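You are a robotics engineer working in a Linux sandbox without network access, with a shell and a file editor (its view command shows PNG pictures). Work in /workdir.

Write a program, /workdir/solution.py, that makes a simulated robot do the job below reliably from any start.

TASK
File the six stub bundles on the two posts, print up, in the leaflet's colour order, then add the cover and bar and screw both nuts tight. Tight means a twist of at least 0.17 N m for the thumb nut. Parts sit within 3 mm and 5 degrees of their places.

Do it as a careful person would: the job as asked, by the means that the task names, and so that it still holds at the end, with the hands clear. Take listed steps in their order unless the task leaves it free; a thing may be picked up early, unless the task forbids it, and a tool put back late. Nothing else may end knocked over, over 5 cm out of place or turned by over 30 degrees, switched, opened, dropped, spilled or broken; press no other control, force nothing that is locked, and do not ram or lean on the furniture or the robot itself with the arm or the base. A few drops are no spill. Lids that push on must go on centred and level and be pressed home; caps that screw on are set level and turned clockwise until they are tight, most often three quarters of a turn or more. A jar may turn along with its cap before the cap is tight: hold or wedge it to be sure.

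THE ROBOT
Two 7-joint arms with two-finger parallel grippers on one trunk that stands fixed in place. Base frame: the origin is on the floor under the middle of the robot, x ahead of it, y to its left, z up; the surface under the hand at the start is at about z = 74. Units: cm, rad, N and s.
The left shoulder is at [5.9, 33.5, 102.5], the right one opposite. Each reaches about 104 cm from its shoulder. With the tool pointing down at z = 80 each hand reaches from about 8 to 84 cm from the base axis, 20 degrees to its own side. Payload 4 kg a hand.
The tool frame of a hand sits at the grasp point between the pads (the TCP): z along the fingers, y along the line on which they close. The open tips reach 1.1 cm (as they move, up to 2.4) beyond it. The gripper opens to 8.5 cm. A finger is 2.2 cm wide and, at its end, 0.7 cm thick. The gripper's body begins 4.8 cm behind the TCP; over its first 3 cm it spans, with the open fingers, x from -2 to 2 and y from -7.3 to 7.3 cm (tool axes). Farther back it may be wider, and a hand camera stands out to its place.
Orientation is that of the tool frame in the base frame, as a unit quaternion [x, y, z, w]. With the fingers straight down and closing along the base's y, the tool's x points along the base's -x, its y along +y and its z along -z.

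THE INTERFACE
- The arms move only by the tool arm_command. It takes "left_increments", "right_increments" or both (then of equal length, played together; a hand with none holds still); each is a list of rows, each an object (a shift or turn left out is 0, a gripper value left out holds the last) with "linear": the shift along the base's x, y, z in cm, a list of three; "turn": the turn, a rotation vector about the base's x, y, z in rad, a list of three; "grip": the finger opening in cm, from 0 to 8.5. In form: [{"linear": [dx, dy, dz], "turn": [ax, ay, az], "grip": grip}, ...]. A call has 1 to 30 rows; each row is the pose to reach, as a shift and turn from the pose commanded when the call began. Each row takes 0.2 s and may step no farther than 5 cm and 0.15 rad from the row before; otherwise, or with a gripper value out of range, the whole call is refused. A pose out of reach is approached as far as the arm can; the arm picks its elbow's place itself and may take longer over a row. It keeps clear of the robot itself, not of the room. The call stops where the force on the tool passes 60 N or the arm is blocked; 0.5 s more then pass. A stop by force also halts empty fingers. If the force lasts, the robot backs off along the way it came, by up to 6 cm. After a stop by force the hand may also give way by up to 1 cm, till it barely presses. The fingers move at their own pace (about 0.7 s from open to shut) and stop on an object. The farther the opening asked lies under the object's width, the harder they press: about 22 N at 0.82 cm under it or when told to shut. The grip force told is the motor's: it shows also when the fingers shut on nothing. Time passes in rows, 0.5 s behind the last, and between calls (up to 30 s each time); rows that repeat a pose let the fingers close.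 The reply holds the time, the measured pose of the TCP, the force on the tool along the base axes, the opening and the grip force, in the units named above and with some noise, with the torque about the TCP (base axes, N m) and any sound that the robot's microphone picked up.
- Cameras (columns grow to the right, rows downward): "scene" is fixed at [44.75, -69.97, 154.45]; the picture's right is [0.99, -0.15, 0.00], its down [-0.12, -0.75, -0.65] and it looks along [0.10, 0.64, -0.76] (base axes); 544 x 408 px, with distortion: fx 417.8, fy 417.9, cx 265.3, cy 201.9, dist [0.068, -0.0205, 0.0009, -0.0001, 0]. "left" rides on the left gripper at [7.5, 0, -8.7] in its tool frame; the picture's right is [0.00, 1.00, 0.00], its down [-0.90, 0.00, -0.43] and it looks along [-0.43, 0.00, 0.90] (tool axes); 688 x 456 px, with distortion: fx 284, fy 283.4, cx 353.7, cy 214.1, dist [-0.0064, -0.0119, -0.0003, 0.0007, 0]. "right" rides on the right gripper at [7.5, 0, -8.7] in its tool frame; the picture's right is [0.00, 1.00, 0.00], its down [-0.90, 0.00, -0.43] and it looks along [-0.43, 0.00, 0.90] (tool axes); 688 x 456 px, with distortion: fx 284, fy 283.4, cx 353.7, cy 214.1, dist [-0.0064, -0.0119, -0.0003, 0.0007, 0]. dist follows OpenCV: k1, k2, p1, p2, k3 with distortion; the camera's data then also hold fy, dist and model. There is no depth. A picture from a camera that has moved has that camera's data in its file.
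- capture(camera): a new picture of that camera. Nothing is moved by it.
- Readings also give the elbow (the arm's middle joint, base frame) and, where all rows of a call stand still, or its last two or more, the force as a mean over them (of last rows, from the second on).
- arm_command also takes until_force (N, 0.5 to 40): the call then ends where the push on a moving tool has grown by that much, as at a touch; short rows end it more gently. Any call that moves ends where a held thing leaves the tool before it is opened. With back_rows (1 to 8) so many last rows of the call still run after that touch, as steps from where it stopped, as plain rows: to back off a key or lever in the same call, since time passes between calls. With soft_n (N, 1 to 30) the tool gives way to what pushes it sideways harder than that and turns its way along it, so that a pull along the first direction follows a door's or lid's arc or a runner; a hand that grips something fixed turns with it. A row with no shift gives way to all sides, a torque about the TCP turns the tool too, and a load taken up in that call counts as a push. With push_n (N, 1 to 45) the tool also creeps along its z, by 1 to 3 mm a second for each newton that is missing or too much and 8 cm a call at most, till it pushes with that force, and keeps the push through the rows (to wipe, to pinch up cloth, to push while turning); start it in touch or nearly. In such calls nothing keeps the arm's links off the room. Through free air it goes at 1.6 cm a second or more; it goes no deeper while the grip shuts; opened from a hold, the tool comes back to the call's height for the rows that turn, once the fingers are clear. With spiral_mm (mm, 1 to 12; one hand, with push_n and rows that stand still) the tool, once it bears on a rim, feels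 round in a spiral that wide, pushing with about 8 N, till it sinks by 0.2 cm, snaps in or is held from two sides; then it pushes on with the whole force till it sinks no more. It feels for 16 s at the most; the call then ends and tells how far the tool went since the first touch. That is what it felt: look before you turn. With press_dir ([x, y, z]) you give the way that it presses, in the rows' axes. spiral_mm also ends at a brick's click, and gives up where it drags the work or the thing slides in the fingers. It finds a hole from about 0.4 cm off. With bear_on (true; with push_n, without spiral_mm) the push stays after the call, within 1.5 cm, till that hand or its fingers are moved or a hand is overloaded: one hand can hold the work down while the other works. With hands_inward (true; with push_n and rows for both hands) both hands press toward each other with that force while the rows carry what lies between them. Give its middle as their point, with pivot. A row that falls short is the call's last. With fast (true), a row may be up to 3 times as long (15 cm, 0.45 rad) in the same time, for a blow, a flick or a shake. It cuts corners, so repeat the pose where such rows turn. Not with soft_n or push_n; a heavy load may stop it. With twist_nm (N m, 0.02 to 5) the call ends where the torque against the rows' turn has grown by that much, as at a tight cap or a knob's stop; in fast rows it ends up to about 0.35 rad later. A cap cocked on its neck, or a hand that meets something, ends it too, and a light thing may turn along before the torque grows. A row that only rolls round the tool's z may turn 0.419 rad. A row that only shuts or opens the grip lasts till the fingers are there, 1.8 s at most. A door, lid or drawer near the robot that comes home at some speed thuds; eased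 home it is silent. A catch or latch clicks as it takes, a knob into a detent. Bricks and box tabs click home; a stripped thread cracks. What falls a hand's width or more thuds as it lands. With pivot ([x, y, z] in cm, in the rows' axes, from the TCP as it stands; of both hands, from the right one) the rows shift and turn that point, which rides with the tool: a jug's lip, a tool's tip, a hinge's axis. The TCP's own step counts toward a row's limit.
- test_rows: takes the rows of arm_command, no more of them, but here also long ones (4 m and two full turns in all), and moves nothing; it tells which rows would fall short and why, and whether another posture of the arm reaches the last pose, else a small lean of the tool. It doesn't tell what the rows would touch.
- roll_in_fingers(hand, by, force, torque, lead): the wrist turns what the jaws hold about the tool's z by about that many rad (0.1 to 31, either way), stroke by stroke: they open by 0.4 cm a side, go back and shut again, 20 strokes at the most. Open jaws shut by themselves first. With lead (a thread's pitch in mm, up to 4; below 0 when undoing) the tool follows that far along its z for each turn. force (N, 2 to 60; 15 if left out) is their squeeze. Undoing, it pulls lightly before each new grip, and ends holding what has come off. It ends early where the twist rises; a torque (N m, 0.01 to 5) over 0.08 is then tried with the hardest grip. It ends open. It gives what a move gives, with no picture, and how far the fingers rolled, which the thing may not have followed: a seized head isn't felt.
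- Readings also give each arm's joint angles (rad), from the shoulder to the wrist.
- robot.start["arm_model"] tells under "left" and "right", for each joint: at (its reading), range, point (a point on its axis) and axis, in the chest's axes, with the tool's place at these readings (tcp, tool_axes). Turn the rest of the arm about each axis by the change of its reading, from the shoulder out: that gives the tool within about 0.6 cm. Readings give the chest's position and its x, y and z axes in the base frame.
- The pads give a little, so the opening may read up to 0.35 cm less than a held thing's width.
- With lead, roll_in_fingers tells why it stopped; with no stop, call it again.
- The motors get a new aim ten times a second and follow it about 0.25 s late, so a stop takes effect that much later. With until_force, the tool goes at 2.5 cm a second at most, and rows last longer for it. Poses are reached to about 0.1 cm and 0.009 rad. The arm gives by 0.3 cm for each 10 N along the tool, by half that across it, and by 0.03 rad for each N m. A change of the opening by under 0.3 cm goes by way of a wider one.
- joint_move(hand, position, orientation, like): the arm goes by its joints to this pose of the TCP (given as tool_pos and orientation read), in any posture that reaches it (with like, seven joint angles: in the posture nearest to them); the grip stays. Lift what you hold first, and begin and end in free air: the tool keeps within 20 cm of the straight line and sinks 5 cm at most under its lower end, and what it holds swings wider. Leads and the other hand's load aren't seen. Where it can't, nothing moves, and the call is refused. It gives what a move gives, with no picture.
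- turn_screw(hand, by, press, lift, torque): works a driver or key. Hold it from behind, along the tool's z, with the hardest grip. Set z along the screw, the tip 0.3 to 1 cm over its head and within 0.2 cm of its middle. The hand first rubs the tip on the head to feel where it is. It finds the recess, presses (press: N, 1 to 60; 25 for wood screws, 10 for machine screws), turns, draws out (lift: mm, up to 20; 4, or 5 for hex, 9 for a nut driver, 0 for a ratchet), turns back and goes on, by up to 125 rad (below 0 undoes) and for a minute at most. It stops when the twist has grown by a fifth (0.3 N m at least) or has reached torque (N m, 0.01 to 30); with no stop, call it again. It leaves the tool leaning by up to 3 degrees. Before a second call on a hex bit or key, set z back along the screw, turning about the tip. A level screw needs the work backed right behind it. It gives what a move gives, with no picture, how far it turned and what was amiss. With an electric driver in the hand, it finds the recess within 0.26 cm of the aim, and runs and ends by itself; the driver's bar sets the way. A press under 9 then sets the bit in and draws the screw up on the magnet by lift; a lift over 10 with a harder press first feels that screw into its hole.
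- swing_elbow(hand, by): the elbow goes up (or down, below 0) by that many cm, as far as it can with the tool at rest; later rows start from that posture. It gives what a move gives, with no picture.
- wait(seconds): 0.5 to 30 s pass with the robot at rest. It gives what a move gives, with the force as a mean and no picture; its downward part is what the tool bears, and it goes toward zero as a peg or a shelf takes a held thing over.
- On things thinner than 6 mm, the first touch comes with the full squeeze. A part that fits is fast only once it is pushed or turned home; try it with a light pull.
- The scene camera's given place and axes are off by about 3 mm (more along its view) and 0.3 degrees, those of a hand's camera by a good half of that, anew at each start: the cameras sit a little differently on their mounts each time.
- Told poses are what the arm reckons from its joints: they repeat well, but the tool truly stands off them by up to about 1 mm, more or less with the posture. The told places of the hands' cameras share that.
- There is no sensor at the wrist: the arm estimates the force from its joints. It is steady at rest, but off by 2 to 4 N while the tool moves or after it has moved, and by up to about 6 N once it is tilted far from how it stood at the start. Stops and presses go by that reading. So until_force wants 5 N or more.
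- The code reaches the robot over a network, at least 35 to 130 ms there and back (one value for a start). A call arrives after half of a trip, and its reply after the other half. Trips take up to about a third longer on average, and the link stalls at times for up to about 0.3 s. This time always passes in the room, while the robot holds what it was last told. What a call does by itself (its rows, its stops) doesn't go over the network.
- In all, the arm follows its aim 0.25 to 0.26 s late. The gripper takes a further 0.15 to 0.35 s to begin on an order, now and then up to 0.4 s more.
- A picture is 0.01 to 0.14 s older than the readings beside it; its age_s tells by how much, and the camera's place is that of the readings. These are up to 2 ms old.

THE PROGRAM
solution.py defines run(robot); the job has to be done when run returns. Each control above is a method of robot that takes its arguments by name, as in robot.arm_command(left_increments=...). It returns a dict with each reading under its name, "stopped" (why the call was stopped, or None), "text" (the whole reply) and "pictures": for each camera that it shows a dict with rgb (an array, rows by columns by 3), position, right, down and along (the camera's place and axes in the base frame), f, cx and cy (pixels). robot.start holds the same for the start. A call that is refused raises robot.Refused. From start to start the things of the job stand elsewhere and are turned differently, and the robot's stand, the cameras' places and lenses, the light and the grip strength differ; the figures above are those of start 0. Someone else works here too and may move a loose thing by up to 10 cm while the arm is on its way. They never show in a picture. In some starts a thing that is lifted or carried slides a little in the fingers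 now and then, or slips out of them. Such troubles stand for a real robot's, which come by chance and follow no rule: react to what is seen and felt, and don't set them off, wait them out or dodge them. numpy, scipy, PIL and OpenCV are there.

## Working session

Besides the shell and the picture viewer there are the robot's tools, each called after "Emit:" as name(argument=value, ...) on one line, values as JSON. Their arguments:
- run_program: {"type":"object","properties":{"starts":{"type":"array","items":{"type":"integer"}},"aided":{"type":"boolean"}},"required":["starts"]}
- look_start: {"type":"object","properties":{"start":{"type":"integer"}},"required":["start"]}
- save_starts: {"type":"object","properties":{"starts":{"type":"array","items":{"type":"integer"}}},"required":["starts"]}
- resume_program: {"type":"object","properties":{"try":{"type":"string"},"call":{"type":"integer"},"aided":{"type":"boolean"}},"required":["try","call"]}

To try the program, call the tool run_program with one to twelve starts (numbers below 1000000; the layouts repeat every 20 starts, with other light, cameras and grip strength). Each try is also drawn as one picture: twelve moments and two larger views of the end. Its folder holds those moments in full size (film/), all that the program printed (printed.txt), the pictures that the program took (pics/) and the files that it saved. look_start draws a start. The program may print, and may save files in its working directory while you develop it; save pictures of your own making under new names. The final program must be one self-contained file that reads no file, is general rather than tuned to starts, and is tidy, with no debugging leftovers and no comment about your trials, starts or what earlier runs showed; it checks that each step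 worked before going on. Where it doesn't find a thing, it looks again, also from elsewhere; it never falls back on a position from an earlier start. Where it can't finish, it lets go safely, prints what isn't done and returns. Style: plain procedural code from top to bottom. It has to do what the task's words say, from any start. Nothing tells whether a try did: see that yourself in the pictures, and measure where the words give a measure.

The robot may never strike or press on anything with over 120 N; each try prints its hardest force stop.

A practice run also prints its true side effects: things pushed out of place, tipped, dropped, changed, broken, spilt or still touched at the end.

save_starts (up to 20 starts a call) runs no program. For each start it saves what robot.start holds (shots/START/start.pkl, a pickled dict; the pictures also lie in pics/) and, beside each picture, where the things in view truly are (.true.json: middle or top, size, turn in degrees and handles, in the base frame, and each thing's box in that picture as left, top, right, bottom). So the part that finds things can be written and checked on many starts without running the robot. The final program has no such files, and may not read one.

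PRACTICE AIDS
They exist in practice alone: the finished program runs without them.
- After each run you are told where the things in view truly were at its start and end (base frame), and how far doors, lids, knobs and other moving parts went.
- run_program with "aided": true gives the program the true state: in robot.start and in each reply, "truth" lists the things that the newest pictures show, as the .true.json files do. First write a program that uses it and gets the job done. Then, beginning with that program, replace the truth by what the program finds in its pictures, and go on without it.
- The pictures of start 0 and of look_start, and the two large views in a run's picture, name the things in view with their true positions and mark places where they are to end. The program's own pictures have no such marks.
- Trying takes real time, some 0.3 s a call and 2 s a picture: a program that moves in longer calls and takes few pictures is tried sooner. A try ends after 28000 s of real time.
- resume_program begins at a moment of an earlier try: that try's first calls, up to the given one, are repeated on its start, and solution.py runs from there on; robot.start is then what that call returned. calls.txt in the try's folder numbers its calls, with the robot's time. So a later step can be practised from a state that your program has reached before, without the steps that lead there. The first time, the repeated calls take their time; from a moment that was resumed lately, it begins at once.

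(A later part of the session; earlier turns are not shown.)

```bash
            for way in (guess, guess @ flat(yaw=np.pi)):
                pose, support = fit_file(view, way, [], 1.0)
                found.append((pose, support * min(1.0, 0.4 + post_support(view, pose))))
    twins = [pose for other, pose in job["things"].items() if other != name and kind_of(other) == kind_of(name) == "nut"]
    return [(pose, belief) for pose, belief in found if all(apart(pose, twin)[0] > 2.0 for twin in twins)]


def best_sighting(job, views, name):
    """The most credible pose of the thing in these views, or None; steep views count for more."""
    best, found = 0.5, None
    for view in views:
        for pose, belief in sightings(job, view, name):
            belief *= 0.7 + 0.3 * unit(camera_pose(view)[:3, 3] - pose[:3, 3])[2]
            belief *= 0.6 + 0.4 * visible(view, apply(pose, rim(kind_of(name))[:, :3])).mean()
            if belief > best:
                best, found = belief, pose
    return found


def survey(job, names):
    """Look over the table with both hands till all the named things are found."""
    rounds = [[(64, 14, 104, 0.05, 0.2), (41, 14, 108, 0.0, 0.0), (52, 38, 106, 0.6, 0.0)],
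              [(66, 30, 96, 0.5, 0.25), (62, 4, 96, 0.5, 0.1), (40, 8, 100, 1.2, 0.0), (40, 40, 100, 1.6, 0.0)]]
    missing = list(names)
    for stations in rounds:
        views = []
        for hand in (job["hand"], OTHER[job["hand"]]):
            take_over(job, hand)
            for x, y, z, yaw, lean in stations:
                goal = tool_pose((x, SIDE[hand] * y, z), SIDE[hand] * yaw, (0, -lean, 0))
                travel(job, hand, within_reach(job, hand, goal), grip=8.5)
                views.append(look_past(job, hand, "leaflet", *([] if "file" in names else ["file"])))
        for name in list(missing):
            pose = best_sighting(job, views, name)
            if pose is not None:
                note(job, name, pose)
                missing.remove(name)
        if not missing:
            return
    raise Trouble("not found: " + ", ".join(missing))


def note(job, name, pose):
    """Remember where a thing is; one that is nearly level at a known height is taken to be just so."""
    height = min(levels(job, name), key=lambda level: abs(level - pose[2, 3]))
    if abs(height - pose[2, 3]) < 0.6 and tilt_of(pose) < 0.03:
        pose = flat(pose[0, 3], pose[1, 3], height, yaw_of(pose))
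    job["things"][name] = pose
    if name == "cover" and not on_table(job, name, pose) and name not in job["handled"]:
        job["things"]["rest"] = pose @ flat(y=2.7, z=-SIZE["cover"][2])


def feel_table(job, hand):
    """Measure the table's height by touching a bare place."""
    places, room = free_places(job, "bare nut")
    start = tool(job, hand)
    costs = length(places[:, :3, 3] - start[:3, 3]) + 20 * np.maximum(0, 8 - room)
    goals = (tool_pose(place[:3, 3] + 2.5 * UP, lean_and_yaw(start)[1]) for place in places[costs.argsort()])
    goal = next((goal for goal in goals if reachable(job, hand, goal) and grasp_room(job, "bare nut", goal) > 2), None)
    if goal is None:
        return
    travel(job, hand, goal, grip=4.0)
    if move(job, hand, raised(goal, -3.0), step=0.25, touch=7.0):
        felt = tool(job, hand)[2, 3] - tip_reach(job["now"][hand + "_width"])
        if abs(felt - job["table"]) < 0.7:
            job["things"] = {name: raised(pose, felt - job["table"]) for name, pose in job["things"].items()}
            job["table"] = felt
    rise(job, hand)


def calibrate(job, hand):
    """Find how the hand's camera truly sits, from views of the bundles at several turns of the hand."""
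    take_over(job, hand)
    handy = job["shoulder"][hand] + [42, -SIDE[hand] * 12, -28]
    middle = min((job["things"][name][:3, 3] for name in BUNDLES), key=lambda point: length(point - handy))
    ahead, sense = bearing(job, hand, middle) + np.pi, np.sign(wrist_posture(job, hand, tool(job, hand))[1])
    views = []
    for roll, x, y, z in ((1.7, 1, 7, 10.5), (1.5, 4, -9, 19), (0.0, -4, 0, 10.5), (-1.4, 4, 9, 19), (-1.5, 1, -7, 10.5)):
        goal = flat(*middle, ahead + sense * roll) @ frame((x, y, z + 1.5), DOWN)
        travel(job, hand, within_reach(job, hand, goal), grip=8.5)
        views.append(look_past(job, hand, "leaflet", "file"))
    adjust_camera(job, job["correction"][hand], views)


def adjust_camera(job, correction, views):
    """Fit the camera's correction, and the bundles' places with it, to the outlines in the views."""
    model, seen = rim("bundle"), []
    for view, (number, name) in itertools.product(views, enumerate(BUNDLES)):
        guess = job["things"][name]
        if (visible(view, apply(guess, model[:, :3])).mean() > 0.6
                and unit(camera_pose(view)[:3, 3] - guess[:3, 3])[2] > 0.55):
            pose, belief = fit_part(view, name, guess, room=1.5)
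            if belief > 0.7:
                seen.append((view, number, trust(view, model, pose), find_edges(view, model, pose, 2.0)))
    if len(seen) < 4:
        raise Trouble("too few bundles were seen to adjust the camera")
    doubt = np.r_[0.2, 0.2, 0.3, [0.004] * 3, 0.01, 3.0, 3.0, 0.3, [2.0, 2.0, 0.2] * len(BUNDLES)]

    def errors(scaled):
        values = scaled * doubt
        correction[:] = values[:9]
        poses = [job["things"][name] @ flat(x, y, 0, yaw) for name, (x, y, yaw) in zip(BUNDLES, values[10:].reshape(-1, 3))]
        misses = [(edge_errors(view, model, poses[number], edges) - values[9]) * edges[2] * weight
                  for view, number, weight, edges in seen]
        return np.concatenate(misses + [scaled])

    errors(least_squares(errors, np.zeros(len(doubt)), loss="soft_l1", f_scale=0.5).x)


def look_from_above(job, name, height):
    """A view of where the thing was, with a hand that reaches there."""
    point = job["things"][name][:3, 3]
    hand = min(SIDE, key=lambda side: max(60, length((point - job["shoulder"][side])[:2])) + 8 * (side != job["hand"]))
    take_over(job, hand)
    roll = np.clip(-SIDE[hand] * job["now"][hand + "_joint angles"][6], -2.4, 2.4)
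    goals = [flat(*point, bearing(job, hand, point) + np.pi + way) @ frame((3, 0, height), DOWN) for way in (roll, -2.4, 2.4)]
    goals = [within_reach(job, hand, goal, (3, 0, height)) for goal in goals]
    travel(job, hand, max(goals, key=lambda goal: min(2.0, clearance(obstacles(job), hand_balls(8.5), goal))), grip=8.5)
    return look_past(job, hand, *{"leaflet", "file"} - {name})


def find_again(job, name):
    """Look for a thing that is not where it was: first around that place, then everywhere."""
    pose = best_sighting(job, [look_from_above(job, name, 24.0)], name)
    if pose is None:
        survey(job, [name])
    else:
        note(job, name, pose)


def examine_file(job):
    """Take a close look at the bare file, to be sure of its place and of the side that its posts are on."""
    for _ in range(2):
        pose = best_sighting(job, [look_from_above(job, "file", 13.0)], "file")
        if pose is not None:
            return note(job, "file", pose)
        find_again(job, "file")


EOF
cat > s5_job.py <<'EOF'
# ---------------------------------------------------------------- handling the parts

def fit_load(view, load):
    """Measure how the load sits in the fingers, and hide from the view what lies behind it."""
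    name, kind = load["name"], kind_of(load["name"])
    model, expected = outline(kind), view["tool"] @ load["held"]
    pose, support = refine(view, model, best_match(view, model, nudged(expected, lattice(
        span(0.5, 0.07), span(0.5, 0.07), [0], [0], [0], [0]))), [0.5, 0.5, 0.05, 0.01, 0.01, 0.03], expected)
    if support < 0.85:
        slides = lattice(span(2.0, 0.12), [0], span(0.8, 0.16), [0], span(0.3, 0.025), [0])
        pads = view["tool"] @ flat(z=tip_reach(load["width"]) - 0.4)
        slid = best_match(view, model, nudged(pads, slides) @ inverse(pads) @ expected)
        slid, slid_support = refine(view, model, slid, [0.5, 0.2, 0.3, 0.05, 0.1, 0.03])
        if slid_support > support + 0.05:
            pose, support = slid, slid_support
    if support < 0.5 or colour_match(view, name, pose) < 0.2:
        raise Trouble("it does not sit in the fingers as it should")
    load["held"] = inverse(view["tool"]) @ pose
    view["solids"] = [box(pose @ flat(z=0.1), np.add(SIZE[kind], 0.3))]


def approach(job, name):
    """Bring a hand over the part and look at it closely; gives the hand and the pose to grasp it at."""
    kind = kind_of(name)
    hand, grasp = choose_grasp(job, name)
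    for _ in range(5):
        take_over(job, hand)
        over = within_reach(job, hand, grasp @ flat(z=-6.0), (0, 0, 8.0))
        travel(job, hand, over, grip=max(6.0, opening_for(kind)))
        guess = job["things"][name]
        heights = [level - guess[2, 3] for level in levels(job, name)]
        pose, belief = fit_part(look_past(job, hand, "leaflet", "file"), name, guess, heights, room=1.5)
        if belief > 0.55:
            note(job, name, pose)
        else:
            find_again(job, name)
        hand, grasp = choose_grasp(job, name)
        if belief > 0.55 and hand == job["hand"]:
            return hand, grasp
    raise Trouble("it could not be made out from near by")


def pick_up(job, name):
    kind = kind_of(name)
    hand, grasp = approach(job, name)
    part, opening = job["things"][name], opening_for(kind)
    travel(job, hand, grasp @ flat(z=-SIZE[kind][2] - 1.0), grip=opening if opening < 6 else None)
    if on_table(job, name, part):
        # The open tips feel for the table, and then make room for what they gain in closing.
        gain = tip_reach(SIZE[kind][1]) - tip_reach(opening)
        lowest = min(apply(grasp, lattice([-1.1, 1.1], [-opening / 2 - 0.7, opening / 2 + 0.7], [tip_reach(opening)]))[:, 2])
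        touching = raised(grasp, job["table"] - lowest)
        touched = follow(job, hand, path(job, hand, [grasp, raised(touching, -0.6)], 0.3), touch=7.0)
        higher = tool(job, hand)[2, 3] - touching[2, 3] if touched else 0.0
        if higher > 0.25:
            raise Trouble("a finger came down on something")
        grasp, part = raised(grasp, higher), raised(part, higher)
        move(job, hand, grasp)
    elif move(job, hand, grasp, step=0.3, touch=7.0) and apart(tool(job, hand), grasp)[0] > 0.3:
        raise Trouble("a finger came down on something")
    set_grip(job, hand, SIZE[kind][1] - (0.6 if kind == "cover" else 0.9))
    width = job["now"][hand + "_width"]
    if abs(width - SIZE[kind][1]) > 0.4:
        raise Trouble("the fingers did not close on it")
    load = {"hand": hand, "name": name, "width": width, "held": inverse(tool(job, hand)) @ part}
    fit_load(look(job, hand), load)
    job["load"] = load
    job["handled"].add(name)
    move(job, hand, within_reach(job, hand, raised(tool(job, hand), 3.5)), step=1.2)
    return load


def let_go(job):
    load, job["load"] = job["load"], None
    job["things"][load["name"]] = tool(job, load["hand"]) @ load["held"]
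    set_grip(job, load["hand"], opening_for(kind_of(load["name"])))


def put_down(job, load):
    """Set the load on bare table, from where it can be taken anew."""
    hand, name, shunned = load["hand"], load["name"], []
    for _ in range(3):
        goal = choose_place(job, load, shunned)
        travel(job, hand, raised(goal, 3.2))
        move(job, hand, raised(goal, -0.5), step=0.4, touch=7.0)
        tips = hand_balls(load["width"])
        lowest = (apply(tool(job, hand), tips[:, :3])[:, 2] - tips[:, 3]).min()
        if min(lowest - job["table"], tool(job, hand)[2, 3] - goal[2, 3]) < 0.5:
            break
        shunned.append(goal)
        move(job, hand, raised(goal, 4.0))
    else:
        move(job, hand, goal, step=0.4, touch=7.0)
    let_go(job)
    place = job["things"][name]
    job["things"][name] = flat(place[0, 3], place[1, 3], job["table"] + SIZE[kind_of(name)][2], yaw_of(place))
    move(job, hand, tool(job, hand) @ flat(z=-4.0), step=2.0)


def lower_onto_posts(job, load, seat):
    """Bring the held part's holes over the posts and slide it down as far as it goes."""
    hand, name, kind = load["hand"], load["name"], kind_of(load["name"])
    aside = 9.5 if kind in ("bundle", "cover") else 6.5
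    for attempt, (x, y) in enumerate(((0, 0), (0, 0), (0.13, 0), (-0.13, 0), (0, 0.13), (0, -0.13))):
        over = over_posts(job, hand, name, load["held"], seat, 1.5)
        sides = sorted((over @ flat(y=side * aside) for side in (-1, 1)),
                       key=lambda pose: apply(inverse(job["things"]["file"]), pose[:3, 3])[1]
                       + 20 * max(0.0, length(wrist_way(job, hand, pose)) - WRIST_REACH[1]))
        sides = [above_everything(job, hand, within_reach(job, hand, pose)) for pose in sides]
        sides = [pose for pose in sides if clearance(solids_of(job, "leaflet"), hand_balls(6.0), pose) > 1] or [over]
        travel(job, hand, sides[attempt % len(sides)])
        view = look(job, hand)
        fit_load(view, load)
        file, belief = fit_file(view, job["things"]["file"], job["stack"], 0.7)
        if belief < 0.45:
            continue
        job["things"]["file"] = flat(*file[:3, 3], yaw_of(file))

        aim = flat(x, y) @ seat
        move(job, hand, over_posts(job, hand, name, load["held"], aim, 1.0))
        centre_on(job, hand, over_posts(job, hand, name, load["held"], aim, 0.25))
        move(job, hand, over_posts(job, hand, name, load["held"], aim, -0.7), step=0.14, touch=6.0)
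        if height_on_file(job, load) < POST_HEIGHT - 0.4:
            break
        move(job, hand, over_posts(job, hand, name, load["held"], aim, 1.5), step=1.0)
    else:
        raise Trouble("its holes did not find the posts")

    floor = stack_height(job["stack"])
    for force in (6.0,) if kind == "nut" else (7.0, 10.0, 14.0):
        goal = over_posts(job, hand, name, load["held"], aim, floor - POST_HEIGHT - 0.3)
        move(job, hand, goal, step=0.2 if kind == "nut" else 0.5, touch=force)
        if kind == "nut" or height_on_file(job, load) < floor + 0.3:
            return
    raise Trouble("it jammed on the posts")


def height_on_file(job, load):
    """How far the underside of the held part is above the file's base."""
    part = tool(job, load["hand"]) @ load["held"]
    return part[2, 3] - SIZE[kind_of(load["name"])][2] - job["things"]["file"][2, 3]


def lies_at(job, view, name, seat):
    """Whether the view shows the part at this seat of the file."""
    model, expected = rim(kind_of(name)), job["things"]["file"] @ seat
    start = best_match(view, model, nudged(expected, lattice(span(0.3, 0.1), span(0.3, 0.1), [0], [0], [0], [0])))
    pose, support = refine(view, model, start, [0.3, 0.3, 0.1, 0.01, 0.01, 0.05], expected)
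    distance, angle = apart(pose, expected)
    return support > 0.5 and distance < 0.35 and angle < 0.08 and colour_match(view, name, pose) > 0.2


def screw_tight(job, load):
    """Centre the hand on the nut, which sits on its post, and run it down till it is tight."""
    hand = load["hand"]
    nut = tool(job, hand) @ load["held"]
    let_go(job)
    upright = flat(*nut[:3, 3], lean_and_yaw(tool(job, hand))[1]) @ raised(grasp_of("nut", True, 0.0), 0.15)
    centre_on(job, hand, within_reach(job, hand, upright))
    for _ in range(6):
        job["now"] = job["robot"].roll_in_fingers(hand=hand, by=31.0, lead=THREAD_PITCH_MM, torque=TIGHTENING_NM)
        if job["now"]["stopped"]:
            return
    raise Trouble("it did not come tight")


def recover(job):
    """After a mishap: set down what is still held, open the fingers and lift the hand clear."""
    hand, load = job["hand"], job["load"]
    if holding(job):
        rise(job, hand)
        put_down(job, load)
    elif load:
        let_go(job)
        place = job["things"][load["name"]]
        job["things"][load["name"]] = flat(place[0, 3], place[1, 3], levels(job, load["name"])[-1], yaw_of(place))
    elif job["now"][hand + "_grip_force"] > 2:
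        set_grip(job, hand, min(8.5, job["now"][hand + "_width"] + 1.5))
    rise(job, hand)


def add_part(job, name):
    """Fetch one part, by way of a place on the table if need be, and put it on the file."""
    for _ in range(9):
        try:
            load = pick_up(job, name)
            hand = load["hand"]
            upright = tilt_of(load["held"] @ frame(rotation=DOWN)) < 0.04
            choice = upright and choose_seat(job, hand, name, load["held"], tool(job, hand))
            if not choice:
                put_down(job, load)
                continue
            seat, post = choice
            lower_onto_posts(job, load, seat)
            if post is None:
                let_go(job)
            else:
                screw_tight(job, load)
            rise(job, hand)
            if lies_at(job, look(job, hand), name, seat):
                del job["things"][name]
                job["stack"].append(name)
                job["nutted"].add(post)
                return
            raise SystemExit("not filed")
        except (Trouble, job["robot"].Refused) as trouble:
            print("%s: %s; trying again" % (name, trouble))
            recover(job)
            find_again(job, name)
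    raise Trouble("%s could not be put on the file" % name)


def new_job(robot):
    start = robot.start
    job = {"robot": robot, "now": start, "table": ROUGH_TABLE_HEIGHT, "hand": "right", "load": None,
           "things": {}, "stack": [], "nutted": set(), "handled": set(),
           "correction": {hand: np.zeros(9) for hand in SIDE}}
    job["shoulder"] = {hand: np.add(start["chest position"], start["arm_model"][hand]["point"][0][:2] + [0.0])
                       for hand in SIDE}
    job["mount"] = {hand: inverse(tool(job, hand)) @ told_camera_pose(start["pictures"][hand]) for hand in SIDE}
    return job


def run(robot):
    job = new_job(robot)
    parts = BUNDLES + ["cover", "bar", "first nut", "second nut"]
    try:
        parts[:len(BUNDLES)] = find_leaflet(job)
        survey(job, ["file"] + parts)
        corners = np.vstack([apply(job["things"][name], rim(kind_of(name))[:, :3]) for name in ["file"] + parts])
        job["area"] = cv2.convexHull(corners[:, :2].astype(np.float32))
        feel_table(job, job["hand"])
        for hand in (job["hand"], OTHER[job["hand"]]):
            calibrate(job, hand)
        examine_file(job)
        for name in parts:
            add_part(job, name)
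        park(job, job["hand"])
    except (Trouble, robot.Refused) as trouble:
        print("Stopped: %s. Not done: %s." % (trouble, ", ".join(name for name in parts if name not in job["stack"])))
EOF
cat > t4.py <<'EOF'
exec(open('off.py').read())
class R: pass
for s in (map(int,sys.argv[1:]) if sys.argv[1:] else range(20)):
    R.start=pickle.load(open(f'../shots/{s}/start.pkl','rb')); job=new_job(R); k=0
    for n,p in truth_of(s):
        if n=='nut': n=['first nut','second nut'][k]; k+=1
        if n not in('rest','leaflet'): note(job,n,p)
    parts=['blue','yellow','orange','green','pink','purple','cover','bar','first nut','second nut']
    corners = np.vstack([apply(job["things"][name], rim(kind_of(name))[:, :3]) for name in ["file"] + parts])
    job["area"] = cv2.convexHull(corners[:, :2].astype(np.float32))
    sc=R.start['pictures']['scene']; v={'rgb':sc['rgb'].astype(np.float32),'lens':sc,'told':told_camera_pose(sc),'correction':np.zeros(9),'masked':np.zeros(sc['rgb'].shape[:2],bool),'solids':[]}
    t0=time.time(); L=read_leaflet(v,74.0); out=[]
    job['things']['leaflet']=L[0] if L else flat(86,-14,74,-np.pi/2)@frame(rotation=turn([LEAFLET_SLOPE,0,0]))
    out.append('L%s %s'%(L[0][:2,3].round(),L[1]==parts[:6]) if L else 'noL'); t1=time.time()
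    for n in parts:
        o=n[:3]+':'
        try:
          for it in range(3):
            h,g=choose_grasp(job,n); job['hand']=h; held=inverse(g)@job['things'][n]
            job['now']=dict(job['now']); job['now'][h+'_tool_pos']=g[:3,3]; job['now'][h+'_orientation']=Rotation.from_matrix(g[:3,:3]).as_quat()
            o+=h[0].upper()
            up=tilt_of(held@frame(rotation=DOWN))<0.04
            if not up or abs(held[0,3])>0.5: o+='(p%d r%d s%d)'%(np.degrees(np.arcsin(g[2,0])),np.degrees(np.arcsin(g[2,1])),inverse(held)[0,3])
            rm=grasp_room(job,n,g)
            if rm<0.25: o+='!%.1f'%rm
            c=up and choose_seat(job,h,n,held,g)
            if c:
                tl=np.degrees(tilt_of(over_posts(job,h,n,held,c[0],0.3)@held))
                if tl>0.1: o+='~%.1f'%tl
                job['nutted'].add(c[1]); break
            p=choose_place(job,{'hand':h,'name':n,'held':held},[]); job['things'][n]=p@held
          else: o+='LOOP'
        except Trouble as e: o+='FAIL '+str(e)
        del job['things'][n]; job['stack'].append(n); out.append(o)
    print(s,' '.join(out),'%.0f+%.0fs'%(t1-t0,time.time()-t1))
EOF
python3 t2.py 0 | grep -A1 -E '^(cover|bar|file|nut|[0-9])'; python3 t4.py
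```

```text
114.51532506942749
green 17 med 1.0 [(0.99, 0, 'l'), (1.0, 0, 'r'), (1.0, 1, 'l'), (1.0, 2, 'l')] 
--
cover 13 med 0.92 [(0.9, 15, 'l'), (0.91, 1, 'l'), (0.91, 10, 'l'), (0.91, 11, 'l')] 
    BAD [(0.98, 8, 'r', 73, 13, 1), (0.62, 16, 'r', 70, 18, 1), (0.15, 0, 'r', 91, -27, 48), (0.09, 9, 'r', 95, -41, 53)]
nut 42 med 1.0 [(0.81, 13, 'r'), (0.83, 5, 'r'), (0.84, 0, 'l'), (0.9, 0, 'l')] 
    BAD [(0.6, 12, 'l', 57, 11, 45), (0.36, 11, 'r', 98, -20, 31), (0.35, 15, 'l', 79, 37, 57), (0.32, 11, 'r', 77, 13, 45)]
file 11 med 0.8 [(0.73, 11, 'r'), (0.74, 5, 'r'), (0.78, 18, 'l'), (0.79, 16, 'l')] 
    BAD [(0.6, 12, 'r', 64, -6, 1), (0.58, 8, 'l', 72, 57, 71), (0.55, 19, 'l', 70, 62, 71), (0.55, 7, 'l', 60, -4, 1)]
--
bar 9 med 1.0 [(0.98, 4, 'l'), (0.98, 19, 'l'), (0.99, 1, 'l'), (1.0, 5, 'l')] 
    BAD [(0.75, 4, 'r', 92, -30, 39), (0.7, 7, 'r', 94, -29, 52), (0.68, 14, 'r', 96, -16, 42), (0.65, 14, 'r', 95, -17, 43)]
0 noL blu:R yel:L ora:R gre:L pin:L pur:R cov:L(p3 r0 s0)L bar:R(p48 r0 s0)L fir:L(p6 r0 s0)L sec:L 2+1s
1 noL blu:R(p-6 r0 s0)R yel:R ora:R gre:LR pin:R pur:R cov:LLLLOOP bar:L(p0 r-5 s0)R fir:R sec:R~1.6 2+3s
2 L[ 90. -13.] True blu:RR yel:LR ora:R gre:LR pin:R pur:R cov:L(p0 r-6 s0)LLLOOP bar:L(p0 r-18 s0)R fir:R sec:R 2+4s
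3 noL blu:R yel:L ora:R gre:L pin:L pur:L cov:L bar:L fir:L sec:R 2+1s
4 noL blu:R yel:R ora:R gre:R pin:R pur:R cov:LLLLOOP bar:L(p20 r-3 s0)R fir:R sec:R 2+2s
5 noL blu:R yel:LR ora:R gre:LR pin:R pur:R cov:LLLLOOP bar:L(p3 r-10 s0)R fir:R sec:R~2.1 2+4s
6 noL blu:R yel:R ora:R gre:L pin:L pur:R cov:L bar:L(p17 r0 s0)L fir:L sec:L 2+1s
7 L[ 83. -14.] True blu:R yel:R ora:R gre:L pin:L pur:L cov:L bar:L(p0 r-3 s0)L fir:L sec:R 2+1s
8 L[ 83. -18.] True blu:R yel:R ora:R(p-3 r0 s0)R gre:R pin:R pur:R cov:LLLLOOP bar:R(p37 r0 s0)R fir:R(p6 r0 s0)R sec:R 2+3s
9 noL blu:R yel:R ora:R gre:LR pin:R pur:R cov:R(p34 r0 s0)R bar:FAIL no hand can get at it fir:R sec:R 2+3s
10 noL blu:R yel:LR ora:R gre:LR pin:R pur:R cov:LLLLOOP bar:L(p3 r-3 s0)R fir:L(p6 r0 s0)R sec:R~1.6 2+6s
11 L[ 86. -22.] True blu:R yel:R ora:R gre:L(p3 r0 s0)R pin:LR pur:R cov:LLLLOOP bar:L(p24 r0 s0)R fir:R sec:R 2+3s
12 noL blu:R yel:R ora:R gre:L(p3 r0 s0)L pin:L pur:L cov:L bar:L(p3 r-5 s0)L fir:R sec:R 2+1s
13 noL blu:R yel:L ora:R gre:L pin:L pur:L cov:L bar:L(p3 r-3 s0)L fir:R sec:R~1.4 2+1s
14 noL blu:R yel:R(p37 r5 s0)L ora:R gre:L pin:L pur:R cov:L bar:L fir:R sec:R 2+1s
15 noL blu:L yel:L ora:RL gre:L pin:L pur:L cov:L bar:L(p0 r6 s0)L fir:L sec:RL~1.1 2+4s
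16 noL blu:R yel:R ora:R gre:L pin:L pur:R cov:L bar:L fir:R sec:R 3+0s
17 noL blu:R yel:L ora:L gre:L pin:L pur:L cov:L bar:L fir:R sec:L 2+0s
18 noL blu:R yel:R ora:R gre:R pin:R pur:R cov:R(p17 r0 s0)R bar:R(p41 r1 s0)R fir:R sec:R 3+1s
19 noL blu:R yel:L(p17 r0 s0)L ora:R gre:L pin:R(p13 r1 s0)R pur:R cov:L bar:L fir:L sec:R 2+2s
```

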